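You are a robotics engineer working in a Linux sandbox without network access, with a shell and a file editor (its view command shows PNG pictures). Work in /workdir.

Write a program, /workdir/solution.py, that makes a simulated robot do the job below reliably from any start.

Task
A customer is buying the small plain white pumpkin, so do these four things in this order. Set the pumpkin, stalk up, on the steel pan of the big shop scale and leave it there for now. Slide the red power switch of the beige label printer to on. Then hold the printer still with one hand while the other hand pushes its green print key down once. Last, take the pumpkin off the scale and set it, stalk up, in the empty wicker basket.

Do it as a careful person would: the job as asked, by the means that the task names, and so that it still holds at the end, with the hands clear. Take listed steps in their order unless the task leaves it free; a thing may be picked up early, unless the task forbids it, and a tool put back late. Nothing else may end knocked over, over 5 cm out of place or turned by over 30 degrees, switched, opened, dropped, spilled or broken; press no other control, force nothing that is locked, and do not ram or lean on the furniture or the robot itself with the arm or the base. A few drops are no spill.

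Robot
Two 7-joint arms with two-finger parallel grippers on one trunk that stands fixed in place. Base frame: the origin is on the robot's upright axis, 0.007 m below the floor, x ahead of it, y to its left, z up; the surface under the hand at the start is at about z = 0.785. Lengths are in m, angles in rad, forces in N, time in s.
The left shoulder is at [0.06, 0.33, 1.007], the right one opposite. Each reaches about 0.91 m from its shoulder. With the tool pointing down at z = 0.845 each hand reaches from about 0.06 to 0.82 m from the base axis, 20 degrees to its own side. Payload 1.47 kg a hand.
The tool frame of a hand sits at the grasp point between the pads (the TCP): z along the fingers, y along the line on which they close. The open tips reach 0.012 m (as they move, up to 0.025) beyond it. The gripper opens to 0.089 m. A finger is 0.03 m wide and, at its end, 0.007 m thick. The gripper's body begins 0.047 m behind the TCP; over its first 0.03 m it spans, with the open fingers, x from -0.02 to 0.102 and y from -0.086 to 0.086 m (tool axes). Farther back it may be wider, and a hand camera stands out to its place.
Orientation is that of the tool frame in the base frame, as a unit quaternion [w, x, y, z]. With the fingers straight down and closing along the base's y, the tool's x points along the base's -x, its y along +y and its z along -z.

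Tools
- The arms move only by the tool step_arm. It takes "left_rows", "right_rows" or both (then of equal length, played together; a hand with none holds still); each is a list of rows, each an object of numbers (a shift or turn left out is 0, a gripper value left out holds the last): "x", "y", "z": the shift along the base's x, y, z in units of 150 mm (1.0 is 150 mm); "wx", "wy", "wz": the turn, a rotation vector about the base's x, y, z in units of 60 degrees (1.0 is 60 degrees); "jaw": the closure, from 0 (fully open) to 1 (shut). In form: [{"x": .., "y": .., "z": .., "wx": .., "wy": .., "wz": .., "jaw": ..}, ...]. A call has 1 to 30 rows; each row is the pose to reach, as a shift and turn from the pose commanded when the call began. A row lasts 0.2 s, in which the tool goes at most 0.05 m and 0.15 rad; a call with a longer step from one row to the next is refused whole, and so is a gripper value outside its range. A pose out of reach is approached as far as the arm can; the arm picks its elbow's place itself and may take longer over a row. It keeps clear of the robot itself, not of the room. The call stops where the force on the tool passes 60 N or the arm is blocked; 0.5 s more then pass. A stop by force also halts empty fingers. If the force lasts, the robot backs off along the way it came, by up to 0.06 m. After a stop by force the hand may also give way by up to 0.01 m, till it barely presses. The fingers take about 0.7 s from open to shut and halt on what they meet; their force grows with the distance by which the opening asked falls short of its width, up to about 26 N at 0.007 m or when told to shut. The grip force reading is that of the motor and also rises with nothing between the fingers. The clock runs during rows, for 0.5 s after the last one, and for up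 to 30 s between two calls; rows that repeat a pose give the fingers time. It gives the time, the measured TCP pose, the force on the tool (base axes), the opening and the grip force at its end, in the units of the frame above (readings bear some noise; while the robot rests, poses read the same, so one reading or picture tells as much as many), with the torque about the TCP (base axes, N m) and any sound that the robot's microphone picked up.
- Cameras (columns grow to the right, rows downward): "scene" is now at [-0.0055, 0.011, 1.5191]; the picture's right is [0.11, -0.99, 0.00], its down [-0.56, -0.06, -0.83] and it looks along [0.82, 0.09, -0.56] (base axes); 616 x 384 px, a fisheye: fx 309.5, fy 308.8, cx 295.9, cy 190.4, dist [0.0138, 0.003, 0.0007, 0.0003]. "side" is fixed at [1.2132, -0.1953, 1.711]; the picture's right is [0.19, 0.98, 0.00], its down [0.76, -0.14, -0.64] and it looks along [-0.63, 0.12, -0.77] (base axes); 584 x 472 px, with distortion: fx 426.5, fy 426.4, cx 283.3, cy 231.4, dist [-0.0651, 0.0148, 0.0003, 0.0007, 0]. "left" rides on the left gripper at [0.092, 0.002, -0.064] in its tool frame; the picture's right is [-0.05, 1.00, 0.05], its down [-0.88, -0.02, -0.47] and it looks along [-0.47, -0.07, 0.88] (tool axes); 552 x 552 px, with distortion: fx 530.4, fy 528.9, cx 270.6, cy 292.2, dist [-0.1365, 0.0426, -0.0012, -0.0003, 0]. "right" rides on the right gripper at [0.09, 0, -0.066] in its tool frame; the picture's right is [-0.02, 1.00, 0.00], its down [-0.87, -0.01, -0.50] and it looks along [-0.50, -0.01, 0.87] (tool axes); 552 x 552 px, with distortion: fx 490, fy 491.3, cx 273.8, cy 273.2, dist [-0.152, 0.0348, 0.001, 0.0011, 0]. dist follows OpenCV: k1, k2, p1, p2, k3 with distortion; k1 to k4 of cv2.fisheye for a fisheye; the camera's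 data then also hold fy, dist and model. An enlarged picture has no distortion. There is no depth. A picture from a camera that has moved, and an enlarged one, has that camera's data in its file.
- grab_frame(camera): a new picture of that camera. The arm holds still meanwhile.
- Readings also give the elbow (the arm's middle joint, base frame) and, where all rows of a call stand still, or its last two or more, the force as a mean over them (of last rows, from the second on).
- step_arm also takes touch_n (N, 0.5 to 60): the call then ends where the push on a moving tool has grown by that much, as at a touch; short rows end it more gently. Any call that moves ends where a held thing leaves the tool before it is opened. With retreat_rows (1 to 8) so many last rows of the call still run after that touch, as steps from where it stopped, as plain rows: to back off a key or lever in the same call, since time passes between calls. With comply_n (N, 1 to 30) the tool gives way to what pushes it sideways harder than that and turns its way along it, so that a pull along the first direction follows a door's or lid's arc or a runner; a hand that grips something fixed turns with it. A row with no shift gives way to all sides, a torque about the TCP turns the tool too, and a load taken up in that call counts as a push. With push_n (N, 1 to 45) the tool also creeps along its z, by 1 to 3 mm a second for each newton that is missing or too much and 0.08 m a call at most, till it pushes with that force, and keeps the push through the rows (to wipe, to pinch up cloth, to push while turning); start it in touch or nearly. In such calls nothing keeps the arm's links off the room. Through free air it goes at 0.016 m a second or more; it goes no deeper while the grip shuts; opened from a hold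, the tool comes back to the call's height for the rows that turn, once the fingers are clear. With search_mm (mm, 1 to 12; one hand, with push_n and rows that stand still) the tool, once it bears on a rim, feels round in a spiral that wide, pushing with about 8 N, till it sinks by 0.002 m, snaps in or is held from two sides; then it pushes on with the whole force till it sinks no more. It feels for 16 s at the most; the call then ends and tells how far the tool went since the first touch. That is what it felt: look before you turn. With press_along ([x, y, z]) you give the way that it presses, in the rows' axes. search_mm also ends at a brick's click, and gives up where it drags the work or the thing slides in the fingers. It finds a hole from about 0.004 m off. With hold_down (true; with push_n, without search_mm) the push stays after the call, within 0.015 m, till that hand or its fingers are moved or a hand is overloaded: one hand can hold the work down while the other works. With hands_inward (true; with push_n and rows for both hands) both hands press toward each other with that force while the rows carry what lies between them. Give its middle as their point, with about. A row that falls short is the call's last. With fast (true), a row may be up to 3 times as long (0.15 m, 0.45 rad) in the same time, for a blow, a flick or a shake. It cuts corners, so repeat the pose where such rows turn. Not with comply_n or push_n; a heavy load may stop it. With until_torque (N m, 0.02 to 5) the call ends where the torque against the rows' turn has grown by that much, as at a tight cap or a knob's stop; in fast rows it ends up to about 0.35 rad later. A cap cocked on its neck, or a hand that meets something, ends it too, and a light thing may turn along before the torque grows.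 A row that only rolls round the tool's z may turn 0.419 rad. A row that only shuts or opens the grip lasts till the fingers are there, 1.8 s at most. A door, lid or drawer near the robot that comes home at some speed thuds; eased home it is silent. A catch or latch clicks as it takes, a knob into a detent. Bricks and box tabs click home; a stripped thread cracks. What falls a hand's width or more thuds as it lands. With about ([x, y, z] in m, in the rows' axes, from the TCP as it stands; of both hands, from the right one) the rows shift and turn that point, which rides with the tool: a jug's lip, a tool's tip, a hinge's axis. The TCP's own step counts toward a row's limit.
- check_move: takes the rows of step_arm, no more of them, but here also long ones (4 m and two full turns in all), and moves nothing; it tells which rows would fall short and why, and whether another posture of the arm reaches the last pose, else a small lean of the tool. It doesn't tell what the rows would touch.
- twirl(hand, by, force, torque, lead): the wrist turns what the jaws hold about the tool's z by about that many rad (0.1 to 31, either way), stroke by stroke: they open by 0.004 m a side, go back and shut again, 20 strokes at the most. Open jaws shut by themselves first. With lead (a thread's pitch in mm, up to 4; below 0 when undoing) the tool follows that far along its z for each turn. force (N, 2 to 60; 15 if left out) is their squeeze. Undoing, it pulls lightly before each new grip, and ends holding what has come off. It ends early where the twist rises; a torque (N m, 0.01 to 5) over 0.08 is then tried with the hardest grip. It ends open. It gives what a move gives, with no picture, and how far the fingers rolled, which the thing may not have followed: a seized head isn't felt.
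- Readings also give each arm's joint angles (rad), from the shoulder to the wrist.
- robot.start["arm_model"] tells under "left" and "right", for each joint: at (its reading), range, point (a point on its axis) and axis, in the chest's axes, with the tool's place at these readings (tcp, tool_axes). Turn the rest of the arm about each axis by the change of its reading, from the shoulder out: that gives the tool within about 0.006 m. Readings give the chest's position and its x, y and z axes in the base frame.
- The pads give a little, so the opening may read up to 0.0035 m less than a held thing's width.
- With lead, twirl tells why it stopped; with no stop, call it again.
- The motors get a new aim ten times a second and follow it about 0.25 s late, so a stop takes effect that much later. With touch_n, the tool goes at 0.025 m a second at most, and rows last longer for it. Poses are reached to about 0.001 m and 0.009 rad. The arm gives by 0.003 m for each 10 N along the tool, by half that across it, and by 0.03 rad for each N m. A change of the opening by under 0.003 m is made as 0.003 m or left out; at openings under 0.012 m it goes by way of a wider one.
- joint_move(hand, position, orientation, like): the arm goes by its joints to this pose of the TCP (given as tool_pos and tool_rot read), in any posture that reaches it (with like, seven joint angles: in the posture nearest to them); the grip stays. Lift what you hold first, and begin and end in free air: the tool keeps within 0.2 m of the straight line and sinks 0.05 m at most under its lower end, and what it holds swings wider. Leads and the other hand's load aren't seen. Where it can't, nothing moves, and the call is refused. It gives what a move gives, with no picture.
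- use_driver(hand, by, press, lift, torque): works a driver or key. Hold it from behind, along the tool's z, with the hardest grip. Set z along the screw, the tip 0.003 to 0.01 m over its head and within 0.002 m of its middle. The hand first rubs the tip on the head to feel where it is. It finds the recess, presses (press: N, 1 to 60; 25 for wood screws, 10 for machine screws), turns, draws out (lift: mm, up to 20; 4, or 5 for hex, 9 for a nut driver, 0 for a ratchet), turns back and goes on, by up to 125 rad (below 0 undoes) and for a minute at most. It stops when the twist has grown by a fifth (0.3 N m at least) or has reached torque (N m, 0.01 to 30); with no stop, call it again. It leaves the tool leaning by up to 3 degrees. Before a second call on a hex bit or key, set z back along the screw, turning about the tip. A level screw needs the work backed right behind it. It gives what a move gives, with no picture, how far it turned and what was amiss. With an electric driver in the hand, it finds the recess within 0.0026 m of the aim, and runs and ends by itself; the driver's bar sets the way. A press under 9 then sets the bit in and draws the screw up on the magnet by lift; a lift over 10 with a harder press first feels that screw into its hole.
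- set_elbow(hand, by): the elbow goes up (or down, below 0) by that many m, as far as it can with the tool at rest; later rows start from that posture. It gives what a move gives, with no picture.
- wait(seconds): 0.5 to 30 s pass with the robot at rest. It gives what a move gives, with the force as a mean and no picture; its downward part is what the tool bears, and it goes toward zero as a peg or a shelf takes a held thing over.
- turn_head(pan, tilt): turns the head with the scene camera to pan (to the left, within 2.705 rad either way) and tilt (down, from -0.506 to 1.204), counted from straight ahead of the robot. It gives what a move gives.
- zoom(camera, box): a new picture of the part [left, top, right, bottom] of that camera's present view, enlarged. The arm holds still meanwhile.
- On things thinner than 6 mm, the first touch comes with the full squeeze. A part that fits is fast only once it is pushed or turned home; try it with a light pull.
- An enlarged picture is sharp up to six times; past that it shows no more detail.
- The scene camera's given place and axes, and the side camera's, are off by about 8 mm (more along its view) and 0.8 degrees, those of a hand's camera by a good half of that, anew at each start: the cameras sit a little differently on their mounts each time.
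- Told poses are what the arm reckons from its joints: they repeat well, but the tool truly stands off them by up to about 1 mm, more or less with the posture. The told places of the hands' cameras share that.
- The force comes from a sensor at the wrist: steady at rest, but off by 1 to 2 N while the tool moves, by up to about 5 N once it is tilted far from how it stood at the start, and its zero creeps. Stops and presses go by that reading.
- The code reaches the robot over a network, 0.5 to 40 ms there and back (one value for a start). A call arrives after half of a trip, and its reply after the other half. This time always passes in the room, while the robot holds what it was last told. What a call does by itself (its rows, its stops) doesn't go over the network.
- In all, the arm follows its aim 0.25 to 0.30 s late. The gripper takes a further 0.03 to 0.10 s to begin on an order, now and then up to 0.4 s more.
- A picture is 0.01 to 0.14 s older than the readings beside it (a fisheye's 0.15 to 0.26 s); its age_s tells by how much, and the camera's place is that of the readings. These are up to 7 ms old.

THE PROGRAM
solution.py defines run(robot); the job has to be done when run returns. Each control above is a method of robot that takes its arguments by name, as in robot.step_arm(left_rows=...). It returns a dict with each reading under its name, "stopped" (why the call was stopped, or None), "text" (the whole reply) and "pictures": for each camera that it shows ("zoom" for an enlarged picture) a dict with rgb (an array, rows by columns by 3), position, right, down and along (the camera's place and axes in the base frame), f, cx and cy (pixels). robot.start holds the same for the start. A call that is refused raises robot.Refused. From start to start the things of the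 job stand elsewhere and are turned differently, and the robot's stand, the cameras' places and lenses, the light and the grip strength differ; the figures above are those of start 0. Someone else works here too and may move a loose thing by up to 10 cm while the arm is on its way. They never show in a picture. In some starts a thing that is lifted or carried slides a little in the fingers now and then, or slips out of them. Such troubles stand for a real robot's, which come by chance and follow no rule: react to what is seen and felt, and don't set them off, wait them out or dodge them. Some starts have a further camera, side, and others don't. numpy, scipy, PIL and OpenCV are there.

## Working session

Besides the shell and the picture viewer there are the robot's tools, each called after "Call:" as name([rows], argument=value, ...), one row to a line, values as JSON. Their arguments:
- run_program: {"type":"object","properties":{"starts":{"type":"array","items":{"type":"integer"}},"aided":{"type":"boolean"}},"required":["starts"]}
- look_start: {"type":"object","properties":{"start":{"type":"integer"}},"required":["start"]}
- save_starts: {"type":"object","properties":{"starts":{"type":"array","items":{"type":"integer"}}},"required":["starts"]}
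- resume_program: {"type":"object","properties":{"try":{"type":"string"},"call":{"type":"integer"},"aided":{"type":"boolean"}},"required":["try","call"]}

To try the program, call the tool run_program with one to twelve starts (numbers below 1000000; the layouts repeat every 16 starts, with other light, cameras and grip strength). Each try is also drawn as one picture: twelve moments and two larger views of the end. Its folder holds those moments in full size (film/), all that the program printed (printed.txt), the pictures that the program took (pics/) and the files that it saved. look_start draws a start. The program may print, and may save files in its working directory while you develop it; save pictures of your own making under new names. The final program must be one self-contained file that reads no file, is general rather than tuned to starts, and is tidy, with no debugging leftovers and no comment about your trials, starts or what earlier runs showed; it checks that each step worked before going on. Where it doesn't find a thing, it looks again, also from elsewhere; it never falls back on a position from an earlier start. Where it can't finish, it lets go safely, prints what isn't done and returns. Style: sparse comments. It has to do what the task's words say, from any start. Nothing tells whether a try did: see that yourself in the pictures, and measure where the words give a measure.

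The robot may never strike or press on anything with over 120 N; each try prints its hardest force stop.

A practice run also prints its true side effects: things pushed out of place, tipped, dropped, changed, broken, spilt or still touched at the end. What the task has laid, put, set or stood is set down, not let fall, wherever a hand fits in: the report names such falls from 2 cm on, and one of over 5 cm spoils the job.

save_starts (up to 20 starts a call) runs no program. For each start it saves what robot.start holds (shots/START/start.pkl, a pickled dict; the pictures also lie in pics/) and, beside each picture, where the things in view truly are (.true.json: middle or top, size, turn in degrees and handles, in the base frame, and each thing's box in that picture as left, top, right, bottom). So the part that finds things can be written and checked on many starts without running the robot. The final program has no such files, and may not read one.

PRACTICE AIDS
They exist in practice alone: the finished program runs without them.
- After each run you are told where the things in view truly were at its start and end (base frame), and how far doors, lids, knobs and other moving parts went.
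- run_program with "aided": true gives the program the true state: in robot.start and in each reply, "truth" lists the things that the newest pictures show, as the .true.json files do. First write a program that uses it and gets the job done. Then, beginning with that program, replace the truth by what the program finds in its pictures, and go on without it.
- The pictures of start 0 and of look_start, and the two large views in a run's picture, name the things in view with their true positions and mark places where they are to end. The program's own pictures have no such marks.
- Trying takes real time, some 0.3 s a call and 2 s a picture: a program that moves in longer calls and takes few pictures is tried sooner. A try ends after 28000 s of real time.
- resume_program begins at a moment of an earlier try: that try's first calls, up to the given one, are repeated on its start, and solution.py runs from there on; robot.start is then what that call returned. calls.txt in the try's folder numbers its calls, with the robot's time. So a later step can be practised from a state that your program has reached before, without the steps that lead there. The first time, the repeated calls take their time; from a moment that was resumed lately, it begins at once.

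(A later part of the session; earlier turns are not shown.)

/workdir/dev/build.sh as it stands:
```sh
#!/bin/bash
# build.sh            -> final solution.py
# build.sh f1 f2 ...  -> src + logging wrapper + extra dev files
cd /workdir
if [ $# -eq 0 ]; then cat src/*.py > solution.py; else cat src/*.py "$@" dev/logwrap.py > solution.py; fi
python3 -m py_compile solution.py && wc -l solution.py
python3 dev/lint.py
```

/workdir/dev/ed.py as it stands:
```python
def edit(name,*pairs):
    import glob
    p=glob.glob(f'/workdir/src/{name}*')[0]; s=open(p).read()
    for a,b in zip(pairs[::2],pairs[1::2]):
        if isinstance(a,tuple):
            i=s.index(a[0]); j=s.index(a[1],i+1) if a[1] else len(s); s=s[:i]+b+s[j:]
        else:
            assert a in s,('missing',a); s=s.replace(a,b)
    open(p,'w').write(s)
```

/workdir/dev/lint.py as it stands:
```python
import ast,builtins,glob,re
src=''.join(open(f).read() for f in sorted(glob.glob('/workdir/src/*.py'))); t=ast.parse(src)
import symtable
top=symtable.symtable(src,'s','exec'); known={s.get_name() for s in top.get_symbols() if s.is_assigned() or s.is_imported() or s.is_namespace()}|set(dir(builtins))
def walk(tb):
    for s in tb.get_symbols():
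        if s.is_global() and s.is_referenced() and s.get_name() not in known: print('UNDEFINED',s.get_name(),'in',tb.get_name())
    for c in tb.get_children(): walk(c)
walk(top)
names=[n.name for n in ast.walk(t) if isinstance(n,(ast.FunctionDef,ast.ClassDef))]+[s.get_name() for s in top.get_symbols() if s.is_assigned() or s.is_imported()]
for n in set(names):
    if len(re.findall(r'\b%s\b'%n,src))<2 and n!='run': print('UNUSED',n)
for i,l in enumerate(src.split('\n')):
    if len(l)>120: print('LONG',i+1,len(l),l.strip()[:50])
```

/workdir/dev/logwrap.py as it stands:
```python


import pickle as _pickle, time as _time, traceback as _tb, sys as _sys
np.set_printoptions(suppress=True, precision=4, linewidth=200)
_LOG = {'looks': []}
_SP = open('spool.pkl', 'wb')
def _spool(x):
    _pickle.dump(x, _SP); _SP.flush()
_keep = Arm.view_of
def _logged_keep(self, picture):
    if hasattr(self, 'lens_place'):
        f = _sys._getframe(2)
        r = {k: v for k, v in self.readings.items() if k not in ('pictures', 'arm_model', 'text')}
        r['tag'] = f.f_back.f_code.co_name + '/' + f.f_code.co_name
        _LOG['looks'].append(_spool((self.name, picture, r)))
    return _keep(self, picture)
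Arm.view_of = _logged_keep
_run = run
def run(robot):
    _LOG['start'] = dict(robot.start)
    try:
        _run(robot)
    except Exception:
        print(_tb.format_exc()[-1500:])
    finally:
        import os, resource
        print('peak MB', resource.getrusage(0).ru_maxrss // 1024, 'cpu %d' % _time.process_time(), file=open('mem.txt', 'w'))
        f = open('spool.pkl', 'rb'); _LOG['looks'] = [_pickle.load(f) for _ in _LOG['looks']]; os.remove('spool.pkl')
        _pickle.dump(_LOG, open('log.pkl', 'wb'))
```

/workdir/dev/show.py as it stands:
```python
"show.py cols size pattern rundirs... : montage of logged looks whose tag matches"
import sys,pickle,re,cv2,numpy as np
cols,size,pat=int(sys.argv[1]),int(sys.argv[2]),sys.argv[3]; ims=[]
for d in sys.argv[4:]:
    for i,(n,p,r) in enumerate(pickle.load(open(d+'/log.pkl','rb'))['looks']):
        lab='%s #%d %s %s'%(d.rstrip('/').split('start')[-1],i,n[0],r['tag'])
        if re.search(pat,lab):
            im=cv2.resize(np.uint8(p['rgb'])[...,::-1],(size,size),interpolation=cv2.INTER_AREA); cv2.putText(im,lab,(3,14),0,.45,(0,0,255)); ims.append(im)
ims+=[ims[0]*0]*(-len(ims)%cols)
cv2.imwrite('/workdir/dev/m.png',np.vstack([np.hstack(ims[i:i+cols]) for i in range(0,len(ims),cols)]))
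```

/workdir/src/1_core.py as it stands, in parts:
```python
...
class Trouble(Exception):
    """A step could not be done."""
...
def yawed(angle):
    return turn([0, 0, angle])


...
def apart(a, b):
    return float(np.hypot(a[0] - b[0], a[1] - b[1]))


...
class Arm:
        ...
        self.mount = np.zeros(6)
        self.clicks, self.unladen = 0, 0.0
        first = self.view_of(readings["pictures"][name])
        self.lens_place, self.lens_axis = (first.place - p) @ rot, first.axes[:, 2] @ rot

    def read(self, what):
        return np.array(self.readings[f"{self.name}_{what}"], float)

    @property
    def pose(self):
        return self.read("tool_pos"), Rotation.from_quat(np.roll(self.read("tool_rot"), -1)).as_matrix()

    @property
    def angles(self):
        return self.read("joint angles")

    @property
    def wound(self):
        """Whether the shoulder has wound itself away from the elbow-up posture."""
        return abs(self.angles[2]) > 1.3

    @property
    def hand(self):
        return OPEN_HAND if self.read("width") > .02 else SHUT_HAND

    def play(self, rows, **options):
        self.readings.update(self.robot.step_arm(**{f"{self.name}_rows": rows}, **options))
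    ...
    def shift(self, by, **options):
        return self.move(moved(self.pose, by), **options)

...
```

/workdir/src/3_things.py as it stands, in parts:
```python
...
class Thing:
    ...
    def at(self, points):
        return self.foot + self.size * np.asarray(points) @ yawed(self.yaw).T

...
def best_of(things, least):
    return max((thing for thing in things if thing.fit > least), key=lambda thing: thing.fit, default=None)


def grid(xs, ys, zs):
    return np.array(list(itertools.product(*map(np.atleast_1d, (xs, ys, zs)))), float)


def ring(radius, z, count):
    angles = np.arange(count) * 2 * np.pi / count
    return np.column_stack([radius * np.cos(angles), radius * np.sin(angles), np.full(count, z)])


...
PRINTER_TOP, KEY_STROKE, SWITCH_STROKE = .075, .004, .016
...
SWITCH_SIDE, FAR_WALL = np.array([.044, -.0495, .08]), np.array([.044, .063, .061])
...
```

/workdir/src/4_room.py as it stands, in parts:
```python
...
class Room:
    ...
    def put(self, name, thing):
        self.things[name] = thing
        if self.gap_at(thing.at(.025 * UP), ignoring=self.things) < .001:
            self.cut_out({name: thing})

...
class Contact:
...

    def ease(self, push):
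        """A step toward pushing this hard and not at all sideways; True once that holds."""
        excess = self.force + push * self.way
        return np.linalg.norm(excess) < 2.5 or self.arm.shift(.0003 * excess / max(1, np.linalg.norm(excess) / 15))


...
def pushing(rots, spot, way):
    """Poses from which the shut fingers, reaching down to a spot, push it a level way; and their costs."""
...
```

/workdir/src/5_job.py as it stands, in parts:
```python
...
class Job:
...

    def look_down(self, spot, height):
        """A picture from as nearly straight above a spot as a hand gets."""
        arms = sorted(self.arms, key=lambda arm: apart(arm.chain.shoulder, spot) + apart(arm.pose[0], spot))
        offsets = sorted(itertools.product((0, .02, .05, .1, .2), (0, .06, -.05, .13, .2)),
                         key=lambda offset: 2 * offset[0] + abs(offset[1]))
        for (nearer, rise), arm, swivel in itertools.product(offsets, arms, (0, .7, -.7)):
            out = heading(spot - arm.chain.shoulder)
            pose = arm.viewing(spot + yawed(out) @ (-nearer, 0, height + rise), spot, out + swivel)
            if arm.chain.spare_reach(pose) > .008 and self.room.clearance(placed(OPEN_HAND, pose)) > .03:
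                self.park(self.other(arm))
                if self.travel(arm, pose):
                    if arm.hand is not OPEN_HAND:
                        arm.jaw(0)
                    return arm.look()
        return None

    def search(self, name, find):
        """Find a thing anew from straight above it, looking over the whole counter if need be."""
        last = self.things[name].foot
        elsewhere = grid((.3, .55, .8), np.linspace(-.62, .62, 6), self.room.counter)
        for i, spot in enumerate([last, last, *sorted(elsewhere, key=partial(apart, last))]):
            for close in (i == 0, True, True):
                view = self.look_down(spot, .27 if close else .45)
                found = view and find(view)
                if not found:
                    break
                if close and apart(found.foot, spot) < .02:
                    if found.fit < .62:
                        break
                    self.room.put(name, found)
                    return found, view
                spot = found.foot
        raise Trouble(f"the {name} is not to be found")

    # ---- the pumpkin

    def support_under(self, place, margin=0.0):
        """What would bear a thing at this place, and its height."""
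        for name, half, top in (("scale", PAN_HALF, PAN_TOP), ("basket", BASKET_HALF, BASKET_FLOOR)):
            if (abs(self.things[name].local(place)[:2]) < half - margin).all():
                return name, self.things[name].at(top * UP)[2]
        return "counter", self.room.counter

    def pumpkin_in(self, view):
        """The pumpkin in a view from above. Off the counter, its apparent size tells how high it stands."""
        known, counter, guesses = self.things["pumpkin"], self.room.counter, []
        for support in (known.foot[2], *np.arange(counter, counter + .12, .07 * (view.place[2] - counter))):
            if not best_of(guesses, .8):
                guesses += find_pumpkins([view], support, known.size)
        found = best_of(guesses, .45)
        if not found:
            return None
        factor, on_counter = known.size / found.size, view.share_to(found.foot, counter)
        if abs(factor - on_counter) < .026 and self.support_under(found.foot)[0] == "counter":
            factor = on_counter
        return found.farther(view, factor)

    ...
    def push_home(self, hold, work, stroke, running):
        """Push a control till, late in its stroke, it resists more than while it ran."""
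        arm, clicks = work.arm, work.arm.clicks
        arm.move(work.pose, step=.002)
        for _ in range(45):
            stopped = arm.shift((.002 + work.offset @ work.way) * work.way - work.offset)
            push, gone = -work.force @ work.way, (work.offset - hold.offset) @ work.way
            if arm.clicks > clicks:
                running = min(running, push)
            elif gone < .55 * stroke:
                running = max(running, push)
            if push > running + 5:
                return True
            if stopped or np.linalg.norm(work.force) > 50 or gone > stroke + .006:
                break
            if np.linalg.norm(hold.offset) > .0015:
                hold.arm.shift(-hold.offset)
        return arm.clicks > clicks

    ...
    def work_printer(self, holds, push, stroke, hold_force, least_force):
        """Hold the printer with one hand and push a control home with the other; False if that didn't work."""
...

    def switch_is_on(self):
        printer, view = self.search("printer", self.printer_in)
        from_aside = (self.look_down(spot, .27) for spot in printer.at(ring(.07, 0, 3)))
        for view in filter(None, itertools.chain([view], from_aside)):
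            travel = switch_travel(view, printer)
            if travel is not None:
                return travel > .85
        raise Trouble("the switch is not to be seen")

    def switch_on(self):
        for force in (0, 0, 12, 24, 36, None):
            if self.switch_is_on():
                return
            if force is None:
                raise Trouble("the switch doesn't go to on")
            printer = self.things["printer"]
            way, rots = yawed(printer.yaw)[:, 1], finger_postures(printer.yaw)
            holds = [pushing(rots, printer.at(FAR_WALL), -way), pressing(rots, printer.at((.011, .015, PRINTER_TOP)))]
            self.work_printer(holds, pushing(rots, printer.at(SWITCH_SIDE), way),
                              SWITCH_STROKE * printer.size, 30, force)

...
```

View /workdir/dev/m.png

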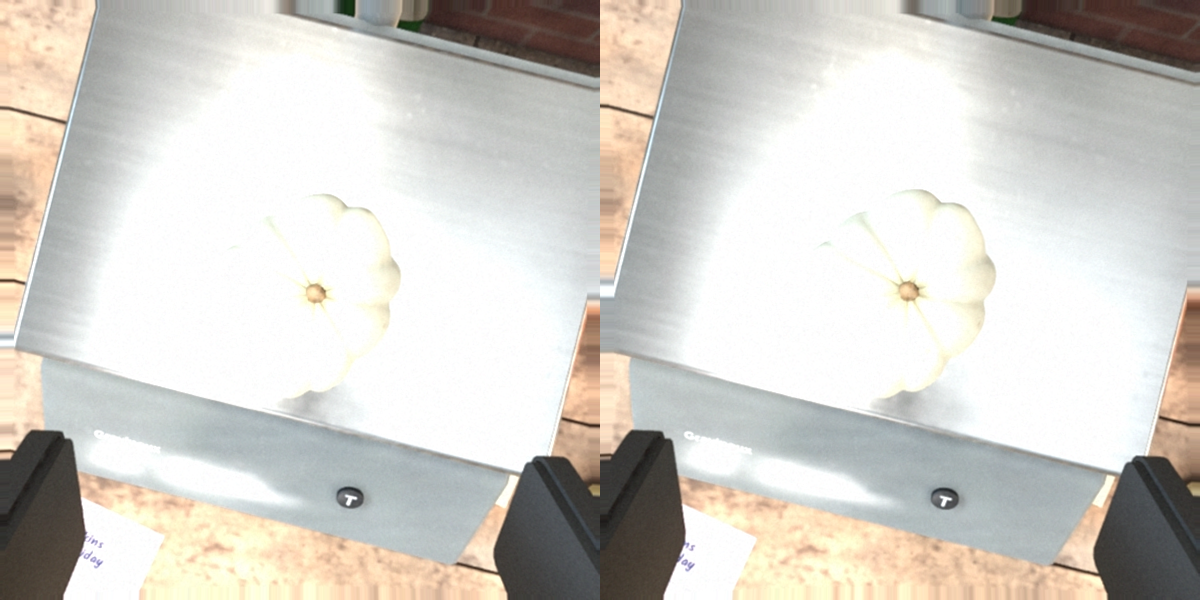

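```bash
cd /workdir/dev && python3 - <<'E'
from ed import edit
edit('4', """    def ease(self, push):""", '''    @property
    def push(self):
        return -self.force @ self.way

    def advance(self, by):
        """A step along the way and back onto its line, yielding to a strong force from the side."""
        aside, sideways = self.offset - self.offset @ self.way * self.way, self.force + self.push * self.way
        excess = sideways * max(0, 1 - (3 + .35 * abs(self.push)) / (np.linalg.norm(sideways) + .01))
        return self.arm.shift(by * self.way - aside + .0003 * excess)

    def ease(self, push):''')
edit('5', ("            stopped = arm.shift((.002 + work.offset", "            if arm.clicks > clicks:"), """            stopped = work.advance(.002)
            push, gone = work.push, (work.offset - hold.offset) @ work.way
""", "np.linalg.norm(work.force) > 50", "np.linalg.norm(work.force) > 55",
"for _ in range(45):", "for _ in range(60):",
"""            if np.linalg.norm(hold.offset) > .0015:
                hold.arm.shift(-hold.offset)
""", """            if np.linalg.norm(hold.offset) > .0015 and hold.force @ work.way < push - 2:
                hold.advance(min(-hold.offset @ hold.way, .002))
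""",
"def switch_is_on(self):", "def switch_setting(self):", "return travel > .85", "return travel",
"""        for force in (0, 0, 12, 24, 36, None):
            if self.switch_is_on():
""", """        home = False
        for force in (0, 0, 12, 24, 36, None):
            if self.switch_setting() > (.85 if home else .93):
""",
"""            self.work_printer(holds, pushing(rots, printer.at(SWITCH_SIDE), way),
                              SWITCH_STROKE""", """            home = self.work_printer(holds, pushing(rots, printer.at(SWITCH_SIDE), way),
                                     SWITCH_STROKE""",
("    def look_down(", "        arms = sorted("), '''    def look_at(self, spot, standpoint):
        """A picture of a spot, from as near to a standpoint above it as a hand gets."""
''',
"spot + yawed(out) @ (-nearer, 0, height + rise)", "spot + yawed(out) @ np.add(standpoint, (-nearer, 0, rise))",
("    def search(", "    # ---- the pumpkin"), '''    def search(self, name, find):
        """Find a thing anew from close above: from other sides if it is unclear, and over the whole counter."""
        last = self.things[name].foot
        elsewhere = sorted(grid((.3, .55, .8), np.linspace(-.62, .62, 6), self.room.counter), key=partial(apart, last))
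        overviews = filter(None, (self.look_at(spot, (0, 0, .45)) for spot in [last, *elsewhere]))
        hints = (found.foot for found in map(find, overviews) if found)
        for spot in itertools.chain([last], hints):
            for standpoint in ((0, 0, .27), (-.14, 0, .27), (-.04, .14, .27), (-.04, -.14, .27), (-.22, 0, .3)):
                view = self.look_at(spot, standpoint)
                found = view and find(view)
                if found and apart(found.foot, spot) > .02:
                    spot, view = found.foot, self.look_at(found.foot, (0, 0, .27))
                    found = view and find(view)
                if found and found.fit > .72:
                    self.room.put(name, found)
                    return found, view
        raise Trouble(f"the {name} is not to be found")

''',
"(self.look_down(spot, .27) for spot in printer.at(ring(.07, 0, 3)))", "(self.look_at(printer.foot, standpoint) for standpoint in ring(.07, .27, 3))",
"found = best_of(guesses, .45)", "found = best_of(guesses, .55)")
E
cd ..; dev/build.sh dev/trace.py; grep -ah -B0 'PLAN\|STOP' runs/035_start53/trace.txt | cut -c1-120; for d in runs/03[2345]_*; do awk -v d=$d '/PICK True/{g=$4" "$6" "$8" "$10; t0=t; n++} /^ *[0-9]/{t=$1} /STOP/{print d, "lean tilt side size:", g, "after", $1-t0, "s"; }' $d/trace.txt; done; grep -ah 'PICK True' runs/03[2345]_*/trace.txt | awk '{print $4}' | sort -n | uniq -c | tr '\n' ';'; grep -ah 'PICK False' runs/03[2345]_*/trace.txt
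```

```text
1626 solution.py
PLAN right lean 0 tilt 26 grasp [ 0.5742 -0.1683  0.7351] side 1 to [ 0.8096 -0.0866  0.831 ] endtilt 26 top 0.880
--
PLAN right lean -10 tilt 28 grasp [ 0.8046 -0.0886  0.8421] side 1 to [0.3366 0.3818 0.7521] endtilt 28 top 0.899
runs/032_start50 lean tilt side size: 0 10 1 0.964 after 3.9 s
runs/033_start53 lean tilt side size: 0 26 1 0.942 after 2.9 s
runs/033_start53 lean tilt side size: 0 26 1 0.940 after 2.8 s
runs/034_start557385 lean tilt side size: 33 32 -1 1.056 after 2.4 s
runs/034_start654752 lean tilt side size: 26 27 -1 1.025 after 3.8 s
runs/034_start654752 lean tilt side size: 26 27 -1 1.025 after 4.3 s
runs/034_start654752 lean tilt side size: 26 27 -1 1.025 after 3.7 s
runs/034_start725589 lean tilt side size: 0 26 1 0.936 after 3.2 s
runs/034_start725589 lean tilt side size: 0 26 1 0.936 after 3.8 s
runs/034_start777431 lean tilt side size: 26 31 -1 1.033 after 3.9 s
runs/034_start777431 lean tilt side size: 26 31 -1 1.033 after 4.4 s
      3 -20;     10 -10;     18 0;     24 10;      7 16;     23 26;      5 33;PICK False lean 0 tilt 10 side 1 size 0.964 w/s 0.0921 off(tool) [   4.5    0.3 -101.9] grip 0.0
PICK False lean 10 tilt 20 side 1 size 0.963 w/s 0.0921 off(tool) [   7.8   -0.5 -158.1] grip 0.0
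PICK False lean 26 tilt 31 side 1 size 1.039 w/s 0.0855 off(tool) [  8.3   5.  -98.6] grip 0.1
PICK False lean 0 tilt 26 side -1 size 0.944 w/s 0.0940 off(tool) [  11.3    0.1 -102.6] grip 0.1
```

```bash
cd /workdir && for f in $(grep -al 'PICK False' runs/03[2345]_*/trace.txt); do echo == $f; n=$(grep -an 'PICK False' $f | head -1 | cut -d: -f1); head -$n $f | grep -a 'SEE pump' | tail -1; head -$n $f | grep -a 'pick<\|<pick\|STANDS pump' | tail -4 | sed 's/ oF.*j3//' | cut -c1-130; tail -n +$n $f | grep -a -m1 'SEE pump'; done
```

```text
== runs/033_start50/trace.txt
SEE pumpkin [ 0.4605 -0.1971  0.7243] t0 yaw 92 size 0.964 fit 1.00
 139.9 r pick<bring_pumpkin 3  p [ 0.4636 -0.1985  0.7494] F [ 0.2 -0.1 -2.3] w 0.0828 0.7  
 145.4 r release<pick 3  p [ 0.4631 -0.1981  0.7577] F [ 0.3 -0.1  0. ] w 0.0888 0.7  
 148.0 r release<pick 3  p [ 0.4631 -0.1979  0.7661] F [ 0.4 -0.2  0. ] w 0.0888 0.8  
 152.1 r release<pick 11  p [ 0.4506 -0.195   0.8393] F [ 0.5 -0.1  0. ] w 0.0888 1.0  
SEE pumpkin [ 0.4619 -0.2003  0.7243] t0 yaw 94 size 0.964 fit 1.00
== runs/034_start779410/trace.txt
SEE pumpkin [ 0.7372 -0.1538  0.8244] t0 yaw 108 size 0.963 fit 0.95
 377.1 r release<pick 3  p [ 0.7233 -0.1443  0.9135] F [-0.3 -0.4 -0.4] w 0.0887 0.1  
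 379.6 r release<pick 3  p [ 0.7229 -0.1426  0.9209] F [-0.3 -0.7 -0.3] w 0.0887 0.1  
 382.2 r release<pick 3  p [ 0.7227 -0.1417  0.9287] F [-0.7 -0.6 -0.4] w 0.0887 0.1  
 386.4 r release<pick 11  p [ 0.6992 -0.1301  0.9991] F [-0.4 -0.6 -0.2] w 0.0887 0.2  
SEE pumpkin [ 0.7377 -0.1537  0.8246] t0 yaw 108 size 0.963 fit 0.98
== runs/035_start262750/trace.txt
SEE pumpkin [ 0.5088 -0.3284  0.7891] t0 yaw 84 size 1.039 fit 0.97
 136.6 r pick<bring_pumpkin 3  p [ 0.5142 -0.3297  0.8357] F [-0.4  0.1 -0.1] w 0.084 1.9  
 141.7 r release<pick 3  p [ 0.5153 -0.3261  0.8432] F [-0.4 -0.3 -0.3] w 0.0888 1.8  
 144.3 r release<pick 3  p [ 0.5163 -0.3221  0.8502] F [-0.3 -0.3 -0.4] w 0.0888 1.8  
 148.4 r release<pick 11  p [ 0.5015 -0.286   0.9146] F [ 0.1 -0.1 -0.5] w 0.0888 1.4  
SEE pumpkin [ 0.506  -0.3336  0.7891] t0 yaw 82 size 1.042 fit 0.96
== runs/035_start489852/trace.txt
SEE pumpkin [ 0.4932 -0.184   0.7099] t0 yaw -99 size 0.944 fit 1.00
 140.6 r release<pick 3  p [ 0.4934 -0.1836  0.7412] F [ 0.3  0.4 -0.1] w 0.0887 2.3  
 143.2 r release<pick 3  p [ 0.4946 -0.1843  0.749 ] F [-0.1  0.4 -0.4] w 0.0887 2.3  
 145.7 r release<pick 3  p [ 0.4947 -0.1842  0.7563] F [0.2 0.6 0. ] w 0.0887 2.3  
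 149.7 r release<pick 11  p [ 0.4634 -0.1707  0.8236] F [0.3 0.4 0. ] w 0.0887 1.7  
SEE pumpkin [ 0.4939 -0.1843  0.7099] t0 yaw -99 size 0.944 fit 1.00
```

```bash
cd /workdir && for f in $(grep -al 'PICK False' runs/03[2345]_*/trace.txt); do echo == $f; n=$(grep -an 'PICK False' $f | head -1 | cut -d: -f1); m=$(head -$n $f | grep -an 'STANDS pump' | tail -1 | cut -d: -f1); sed -n "$((m-2))p;$m,$((m+8))p" $f | grep -av 'release<\|<release' | sed 's/ oF.*j3 [-0-9.]*//; s/<bring_pumpkin//' | cut -c1-120; done; cd dev; python3 show.py 2 450 '779410.*pick' ../runs/034_start779410
```

```text
== runs/033_start50/trace.txt
 126.9 r steady_force 4  p [ 0.4478 -0.1952  0.8259] F [ 0.2 -0.1  0. ] w 0.0888  
STANDS pumpkin True
 132.6 r pick 11 {'touch_n': 5} p [ 0.461 -0.197  0.756] F [ 0.5 -0.4  0.4] w 0.0888  
 137.0 r pick 20 {'touch_n': 6} p [ 0.4639 -0.1976  0.7383] F [0.4 0.2 0.5] w 0.0888  TOUCH
 138.7 r jaw<pick 2  p [ 0.4633 -0.1977  0.7408] F [-1.6 -0.4  7.9] w 0.0828  
 139.9 r pick 3  p [ 0.4636 -0.1985  0.7494] F [ 0.2 -0.1 -2.3] w 0.0828  
 141.2 r steady_force<load 4  p [ 0.4639 -0.1979  0.7511] F [-0.6 -0.6  2.7] w 0.0825  
 142.6 r steady_force<load 4  p [ 0.4639 -0.1978  0.7511] F [-0.2 -0.4  2.6] w 0.0825  
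== runs/034_start779410/trace.txt
 371.9 r steady_force<tare 4  p [ 0.713  -0.1412  0.9325] F [-0.4 -0.4 -0.3] w 0.0887  
STANDS pumpkin False
 378.4 r steady_force<load 4  p [ 0.7234 -0.1447  0.913 ] F [-0.3 -0.3 -0.3] w 0.0887  
 381.1 r steady_force<load 4  p [ 0.723  -0.143   0.9206] F [-0.3 -0.7 -0.4] w 0.0887  
 383.6 r steady_force<load 4  p [ 0.7228 -0.1418  0.9286] F [-0.8 -0.5 -0.3] w 0.0887  
== runs/035_start262750/trace.txt
 123.2 r steady_force<tare 4  p [ 0.4956 -0.2849  0.903 ] F [-0.2 -0.2  0. ] w 0.0888  
STANDS pumpkin True
 129.1 r pick 11 {'touch_n': 5} p [ 0.5097 -0.3202  0.841 ] F [-0.2 -0.1 -0.3] w 0.0888  
 133.7 r pick 19 {'touch_n': 6} p [ 0.5154 -0.3284  0.8244] F [-0.6 -0.4  1.4] w 0.0892  TOUCH
 134.9 r jaw<pick 2  p [ 0.5153 -0.3285  0.8259] F [-2.6  0.5  6.1] w 0.0872  
 136.6 r pick 3  p [ 0.5142 -0.3297  0.8357] F [-0.4  0.1 -0.1] w 0.084  
 138.0 r steady_force<load 4  p [ 0.5142 -0.3297  0.8357] F [-0.2  0.  -0.6] w 0.084  
 139.4 r steady_force<load 4  p [ 0.5142 -0.3297  0.8357] F [-0.1  0.  -0.5] w 0.084  
== runs/035_start489852/trace.txt
 129.7 r steady_force<tare 4  p [ 0.4596 -0.169   0.8078] F [0.2 0.7 0.3] w 0.0887  
STANDS pumpkin True
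 135.4 r pick 11 {'touch_n': 5} p [ 0.489  -0.1821  0.7419] F [0.6 0.3 0.2] w 0.0887  
 138.5 r pick 19 {'touch_n': 6} p [ 0.495  -0.1843  0.7329] F [0.  0.1 0.3] w 0.0887  TOUCH
 141.9 r steady_force<load 4  p [ 0.4943 -0.1845  0.7404] F [ 0.2  0.4 -0.2] w 0.0887  
 144.5 r steady_force<load 4  p [ 0.4946 -0.1842  0.7489] F [-0.1  0.6 -0.1] w 0.0887  
```

View /workdir/dev/m.png

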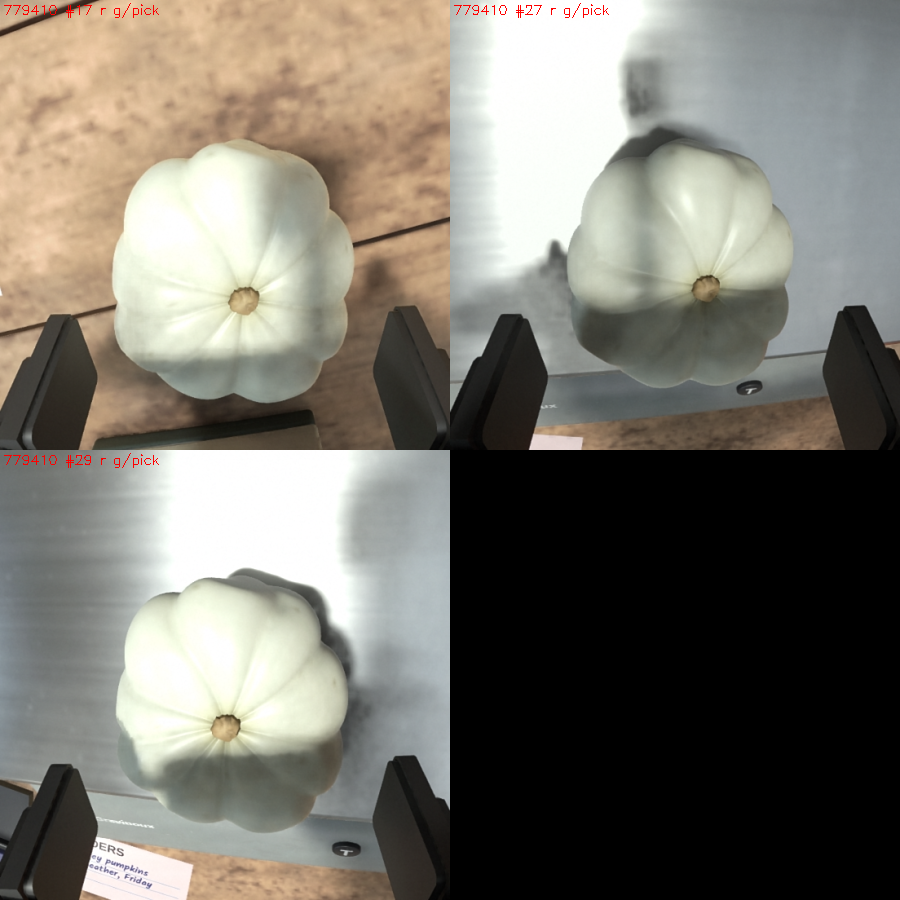

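```bash
cd /workdir && ls && wc -l src/*.py && cat dev/build.sh && cat src/1_core.py
```

```text
__pycache__
dev
pics
runs
shots
solution.py
src
start0
  391 src/1_core.py
  135 src/2_survey.py
  289 src/3_things.py
  300 src/4_room.py
  424 src/5_job.py
 1539 total
#!/bin/bash
# build.sh            -> final solution.py
# build.sh f1 f2 ...  -> src + logging wrapper + extra dev files
cd /workdir
if [ $# -eq 0 ]; then cat src/*.py > solution.py; else cat src/*.py "$@" dev/logwrap.py > solution.py; fi
python3 -m py_compile solution.py && wc -l solution.py
python3 dev/lint.py
"""Weigh the white pumpkin, switch the label printer on, print, and put the pumpkin in the basket."""
import itertools
from contextlib import suppress
from dataclasses import dataclass, field, replace
from functools import cached_property, lru_cache, partial

import cv2
import numpy as np
from scipy import ndimage
from scipy.optimize import least_squares, minimize
from scipy.spatial.transform import Rotation

UP = np.array([0.0, 0.0, 1.0])


class Trouble(Exception):
    """A step could not be done."""


# ---------------------------------------------------------------- geometry

def unit(v):
    return np.asarray(v, float) / np.linalg.norm(v)


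def turn(vector):
    return cv2.Rodrigues(np.asarray(vector, float))[0]


def turn_between(start, end):
    return Rotation.from_matrix(end @ start.T).as_rotvec()


def turn_onto(start, end):
    start, end = unit(start), unit(end)
    return turn(np.cross(start, end) / np.sinc(np.arccos(np.clip(start @ end, -1, 1)) / np.pi))


def yawed(angle):
    return turn([0, 0, angle])


def heading(v):
    return np.arctan2(v[..., 1], v[..., 0])


def wrap(angle):
    return (angle + np.pi) % (2 * np.pi) - np.pi


def at_height(p, z):
    return np.array([p[0], p[1], z])


def apart(a, b):
    return float(np.hypot(a[0] - b[0], a[1] - b[1]))


def shortfall(value, least, ample):
    """A cost that grows from 0 at ample to 1 at least, and is infinite below."""
    return np.where(value < least, np.inf, (np.maximum(ample - value, 0) / (ample - least)) ** 2)


def moved(pose, by):
    return pose[0] + by, pose[1]


def backed(pose, distance):
    return moved(pose, -distance * pose[1][..., 2])


def pointing(azimuth, tilt):
    """Tool axes with the fingers tilted from straight down toward azimuth, the camera on that side."""
    return yawed(azimuth) @ turn([0, -tilt, 0]) @ np.diag([1.0, -1.0, -1.0])


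def line(start, end, step, turn_step):
    """Evenly spaced poses after start, up to end."""
    shift, spin = end[0] - start[0], turn_between(start[1], end[1])
    n = int(np.ceil(max(1, np.linalg.norm(shift) / step, np.linalg.norm(spin) / turn_step) - 1e-6))
    return [(start[0] + shift * i / n, turn(spin * i / n) @ start[1]) for i in range(1, n + 1)]


def polyline(poses, step, turn_step):
    return [pose for a, b in zip(poses, poses[1:]) for pose in line(a, b, step, turn_step)]


# ---------------------------------------------------------------- arms

def both_sides(balls):
    return balls + [(x, -y, z, r) for x, y, z, r in balls]


# The hand as balls (x, y, z, radius) in the tool frame.
PALM = np.array(both_sides([(0, .02, -.075, .03)]) + [
    (0, 0, -.11, .047), (0, 0, -.15, .047), (0, 0, -.19, .047), (0, 0, -.245, .055),
    (.098, 0, -.076, .028), (.065, 0, -.11, .015)])
OPEN_HAND = np.vstack([PALM, both_sides([
    (.008, .047, .005, .008), (-.008, .047, .005, .008), (0, .048, -.012, .014),
    (0, .056, -.033, .017), (0, .067, -.052, .019), (0, .045, -.08, .02)])])
SHUT_HAND = np.vstack([PALM, both_sides([(0, .017, -.03, .02), (0, .022, -.055, .022)]),
                       (.007, 0, .016, .011), (-.007, 0, .016, .011), (0, 0, -.002, .018)])
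SHUT_TIP = np.array([(x, y, .0245) for x in (-.015, .015) for y in (-.007, .007)])
SHUT_FINGERS = np.array([(x, y, .0245 - back, .12 * back) for x in (-.015, -.005, .005, .015)
                         for y in (-.007, .007) for back in np.linspace(0, .03, 5)])
OPEN_TIPS = np.array([(x, y, .0105) for x in (-.015, .015) for y in (-.0515, .0515)])


def placed(balls, pose):
    centres = pose[0][..., None, :] + balls[:, :3] @ np.swapaxes(pose[1], -1, -2)
    return np.concatenate([centres, balls[:, 3:] + 0 * centres[..., :1]], -1)


def gap_between(a, b):
    return float((np.linalg.norm(a[:, None, :3] - b[:, :3], axis=2) - a[:, None, 3] - b[:, 3]).min())


class Chain:
    """Kinematics of one arm."""

    def __init__(self, model, chest):
        self.rest = np.array(model["at"])
        self.low, self.high = np.array(model["range"]).T + [[.04], [-.04]]
        self.points = np.array(model["point"]) + chest
        self.axes = np.array([unit(a) for a in model["axis"]])
        self.tcp = np.array(model["tcp"]) + chest
        self.tool = Rotation.from_matrix(np.array(model["tool_axes"]).T).as_matrix()
        self.shoulder, elbow, wrist = self.points[[0, 3, 5]]
        self.length = np.linalg.norm(elbow - self.shoulder) + np.linalg.norm(wrist - elbow)
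        offset = (self.tcp - wrist) @ self.tool
        self.wrist_back, self.wrist_aside = offset[2], np.hypot(*offset[:2])

    def forward(self, q):
        rot, shift, points, axes = np.eye(3), np.zeros(3), np.empty((7, 3)), np.empty((7, 3))
        for i, angle in enumerate(q - self.rest):
            points[i], axes[i] = rot @ self.points[i] + shift, rot @ self.axes[i]
            rot = rot @ turn(self.axes[i] * angle)
            shift = points[i] - rot @ self.points[i]
        return rot @ self.tcp + shift, rot @ self.tool, points, axes

    def spare_reach(self, pose):
        z = pose[1][..., 2]
        v = pose[0] - self.wrist_back * z - self.shoulder
        return self.length - np.hypot((v * z).sum(-1), np.linalg.norm(np.cross(v, z), axis=-1) - self.wrist_aside)

    def bearing(self, pose):
        """The wrist's heading from the shoulder, and the hand's roll away from that."""
        out = heading(pose[0] - self.wrist_back * pose[1][..., 2] - self.shoulder)
        return out, wrap(out - heading(np.cross(UP, pose[1][..., 1])))

    def strain(self, pose):
        """How near a pose lies to the arm's limits. A level hand needs more room, and mustn't point outward."""
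        spare, (out, roll), z = self.spare_reach(pose), self.bearing(pose), pose[1][..., 2]
        unfolded = self.length - spare - .3 * (1 + z[..., 2]) ** 2
        outward = z[..., 0] * np.cos(out) + z[..., 1] * np.sin(out) + .6 * z[..., 2]
        return (shortfall(spare, .012, .05) + shortfall(unfolded, .17, .23)
                + shortfall(-abs(roll), -2.7, -1.5) + shortfall(-outward, -.3, -.1))

    def solve(self, pose, q, elbow_up=0.0):
        q = np.array(q, float)
        for i in range(50):
            p, rot, points, axes = self.forward(q)
            error = np.r_[pose[0] - p, .3 * cv2.Rodrigues(pose[1] @ rot.T)[0][:, 0]]
            jac = np.vstack([np.cross(axes, p - points).T, .3 * axes.T])
            inverse = jac.T @ np.linalg.inv(jac @ jac.T + 1e-4 * np.eye(6))
            wish = -np.eye(7)[2] * q[2] * elbow_up * (i < 35)
            change = inverse @ (error - jac @ wish) + wish
            q = np.clip(q + change * min(1, .4 / (abs(change).max() + 1e-9)), self.low, self.high)
            if abs(change).max() < 3e-3:
                break
        return q if np.linalg.norm(error) < .002 else None

    def posture(self, pose):
        """Elbow-up joint angles for a pose, or None."""
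        if self.spare_reach(pose) < .004:
            return None
        out, roll = np.multiply(self.bearing(pose), self.axes[0, 2])
        return self.solve(pose, [out, 0, 0, 1.8, 0, 1.3, roll], elbow_up=.5)

    def balls(self, q, hand):
        p, rot, points, _ = self.forward(q)
        limbs = np.vstack([np.linspace(points[0], points[3], 5), np.linspace(points[3], points[5], 7)])
        return np.vstack([placed(hand, (p, rot)), np.column_stack([limbs, np.full(12, .065)])])


class Arm:
    """One arm with its gripper and camera."""

    def __init__(self, robot, name, readings):
        self.robot, self.name, self.readings = robot, name, readings
        self.side = 1 if name == "left" else -1
        self.chain = Chain(readings["arm_model"][name], np.array(readings["chest position"]))
        p, rot = self.pose
        self.mount = np.zeros(6)
        self.clicks, self.unladen = 0, 0.0
        first = self.view_of(readings["pictures"][name])
        self.lens_place, self.lens_axis = (first.place - p) @ rot, first.axes[:, 2] @ rot

    def read(self, what):
        return np.array(self.readings[f"{self.name}_{what}"], float)

    @property
    def pose(self):
        return self.read("tool_pos"), Rotation.from_quat(np.roll(self.read("tool_rot"), -1)).as_matrix()

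    @property
    def angles(self):
        return self.read("joint angles")

    @property
    def wound(self):
        """Whether the shoulder has wound itself away from the elbow-up posture."""
        return abs(self.angles[2]) > 1.3

    @property
    def hand(self):
        return OPEN_HAND if self.read("width") > .02 else SHUT_HAND

    def play(self, rows, **options):
        self.readings.update(self.robot.step_arm(**{f"{self.name}_rows": rows}, **options))
        self.clicks += "click" in self.readings["text"].partition("heard")[2]
        return self.readings["stopped"]

    def rows(self, poses):
        p, rot = self.pose
        steps = [np.r_[(pose[0] - p) / .15, turn_between(rot, pose[1]) / (np.pi / 3)] for pose in poses]
        return [dict(zip(("x", "y", "z", "wx", "wy", "wz"), step.tolist())) for step in steps]

    def move(self, *poses, step=.04, turn_step=.13, **options):
        """Go through the poses along straight lines; returns why it stopped, or None."""
        path = polyline([self.pose, *poses], step, turn_step)
        for i in range(0, len(path), 22):
            stopped = self.play(self.rows(polyline([self.pose, *path[i:i + 22]], .048, .145)[:30]), **options)
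            if stopped:
                return stopped
        return None

    def shift(self, by, **options):
        return self.move(moved(self.pose, by), **options)

    def go(self, *poses, **options):
        """Move through free air; False if the arm falls short."""
        if self.move(*poses, **options):
            raise Trouble(f"the {self.name} arm was stopped on its way")
        return self.distance_to(poses[-1]) < .01 and self.angle_to(poses[-1]) < .06

    def reaches(self, path):
        rows = self.rows(path[::-(len(path) // 30 + 1)][::-1])
        return "fall short" not in self.robot.check_move(**{f"{self.name}_rows": rows})["text"]

    def distance_to(self, pose):
        return np.linalg.norm(self.pose[0] - pose[0])

    def angle_to(self, pose):
        return np.linalg.norm(turn_between(self.pose[1], pose[1]))

    def rest(self, counter):
        return np.array([.32, .68 * self.side, counter + TALLEST + .12]), pointing(.9 * self.side, .3)

    def swing(self, pose):
        """Go to a pose by the joints, ending with the elbow up."""
        q = self.chain.posture(pose)
        if q is None:
            raise Trouble(f"the {self.name} arm has no posture for a pose on its way")
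        quaternion = np.roll(Rotation.from_matrix(pose[1]).as_quat(), 1)
        self.readings.update(self.robot.joint_move(
            hand=self.name, position=pose[0].tolist(), orientation=quaternion.tolist(), like=q.tolist()))
        if self.readings["stopped"]:
            raise Trouble(f"the {self.name} arm was stopped on its way")

    def jaw(self, closure):
        self.play([{"jaw": closure}] * 2)
        return float(self.read("width"))

    def steady_force(self):
        self.play([{"z": 0.0}] * 4)
        return self.read("mean force")

    def tare(self, weight=0.0):
        self.unladen = self.steady_force()[2] + weight

    def load(self):
        return self.unladen - self.steady_force()[2]

    def look(self):
        self.readings.update(self.robot.wait(seconds=.5))
        return self.view_of(self.robot.grab_frame(camera=self.name)["pictures"][self.name])

    def view_of(self, picture):
        view, (p, rot), half = View(picture, self.mount), self.pose, float(self.read("width")) / 2
        tip = .03 - .29 * half
        finger = np.array([(x, half + y, z) for x in (-.02, .02)
                           for y, z in ((-.005, tip), (.013, tip), (-.005, -.045), (.04, -.045))])
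        for side in (1, -1):
            view.hide(p + finger * [1, side, 1] @ rot.T)
        return view

    def viewing(self, eye, target, azimuth):
        """The tool pose that puts the camera at eye, looking at target."""
        rot = pointing(azimuth, .52)
        rot = turn_onto(rot @ self.lens_axis, np.subtract(target, eye)) @ rot
        return np.asarray(eye) - rot @ self.lens_place, rot


# ---------------------------------------------------------------- pictures

class View:
    """A hand camera's picture, freed of distortion. mount is that camera's correction, shared by its views."""

    def __init__(self, picture, mount):
        self.mount = mount
        self.told_place = np.array(picture["position"], float)
        self.told_axes = np.column_stack([picture[k] for k in ("right", "down", "along")])
        lens = np.array([[picture["f"], 0, picture["cx"]],
                         [0, picture.get("fy", picture["f"]), picture["cy"]], [0, 0, 1]], float)
        border = 24
        self.lens = lens + [[0, 0, border], [0, 0, border], [0, 0, 0]]
        rows, columns = picture["rgb"].shape[:2]
        tools = cv2.fisheye if picture.get("model") == "fisheye" else cv2
        u, v = tools.initUndistortRectifyMap(lens, np.array(picture.get("dist", [0] * 5), float), np.eye(3),
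                                             self.lens, (columns + 2 * border, rows + 2 * border), cv2.CV_32FC1)
        self.rgb = cv2.remap(np.asarray(picture["rgb"], np.uint8), u, v, cv2.INTER_CUBIC,
                             borderMode=cv2.BORDER_REPLICATE)
        self.valid = np.uint8((u > 1) & (u < columns - 2) & (v > 1) & (v < rows - 2))

    @property
    def place(self):
        return self.told_place + self.told_axes @ self.mount[:3]

    @property
    def axes(self):
        return self.told_axes @ turn(self.mount[3:])

    def project(self, points):
        q = (np.asarray(points) - self.place) @ self.axes @ self.lens.T
        return q[..., :2] / np.maximum(q[..., 2:], 1e-3)

    def hide(self, points):
        cv2.fillConvexPoly(self.valid, cv2.convexHull(np.int32(self.project(points))), 0)

    def sample(self, image, points):
        """The values of image at points in space; zero where they are not in sight."""
        pixels = np.float32(self.project(points).reshape(-1, 2))
        count = len(pixels)
        pixels = np.resize(pixels, (count // 1000 + 1, 1000, 2))
        values = cv2.remap(image, pixels, None, cv2.INTER_LINEAR)
        values[cv2.remap(self.valid, pixels, None, cv2.INTER_NEAREST) == 0] = 0
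        return values.reshape(-1, *image.shape[2:])[:count].reshape(np.shape(points)[:-1] + image.shape[2:])

    def rays(self, pixels):
        pixels = np.asarray(pixels, float)
        return np.concatenate([pixels, np.ones_like(pixels[..., :1])], -1) @ (self.axes @ np.linalg.inv(self.lens)).T

    def on_plane(self, pixels, z):
        rays, place = self.rays(pixels), self.place
        return place + rays * (z - place[2]) / rays[..., 2:]

    def share_to(self, point, z):
        """How many times as far off as a point the line of sight through it comes to height z."""
        return (z - self.place[2]) / (point - self.place)[2]

    def flatten(self, image, corner, cell, shape):
        """image as seen on the level plane through corner; rows run along x, columns along y."""
        plane = np.column_stack([[0, cell, 0], [cell, 0, 0], corner - self.place])
        return cv2.warpPerspective(image, self.lens @ self.axes.T @ plane, shape[::-1],
                                   flags=cv2.INTER_LINEAR | cv2.WARP_INVERSE_MAP)

    @property
    @lru_cache(2)
    def tones(self):
        """Log brightness, red against green, and yellow against blue."""
        r, g, b = cv2.split(np.log(cv2.GaussianBlur(np.float32(self.rgb), (0, 0), .8) + 12))
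        return cv2.merge([(r + g + b) / 3, r - g, (r + g) / 2 - b])

    @cached_property
    def detail(self):
        """Fine structure with evened-out contrast."""
        light = self.tones[..., 0].copy()
        fine = light - cv2.GaussianBlur(light, (0, 0), 3)
        return fine / np.sqrt(cv2.GaussianBlur(fine * fine, (0, 0), 4) + .012 ** 2) * self.valid

    @cached_property
    def features(self):
        grey = cv2.cvtColor(self.rgb, cv2.COLOR_RGB2GRAY)
        sift = cv2.SIFT_create(contrastThreshold=.012, enable_precise_upscale=True)
        points = sift.detect(grey, cv2.erode(self.valid, np.ones((9, 9))))
        strongest = {(int(k.pt[0] // 14), int(k.pt[1] // 14)): k for k in sorted(points, key=lambda k: k.response)}
        points, descriptors = sift.compute(grey, list(strongest.values()))
        return np.array([k.pt for k in points]), descriptors
```

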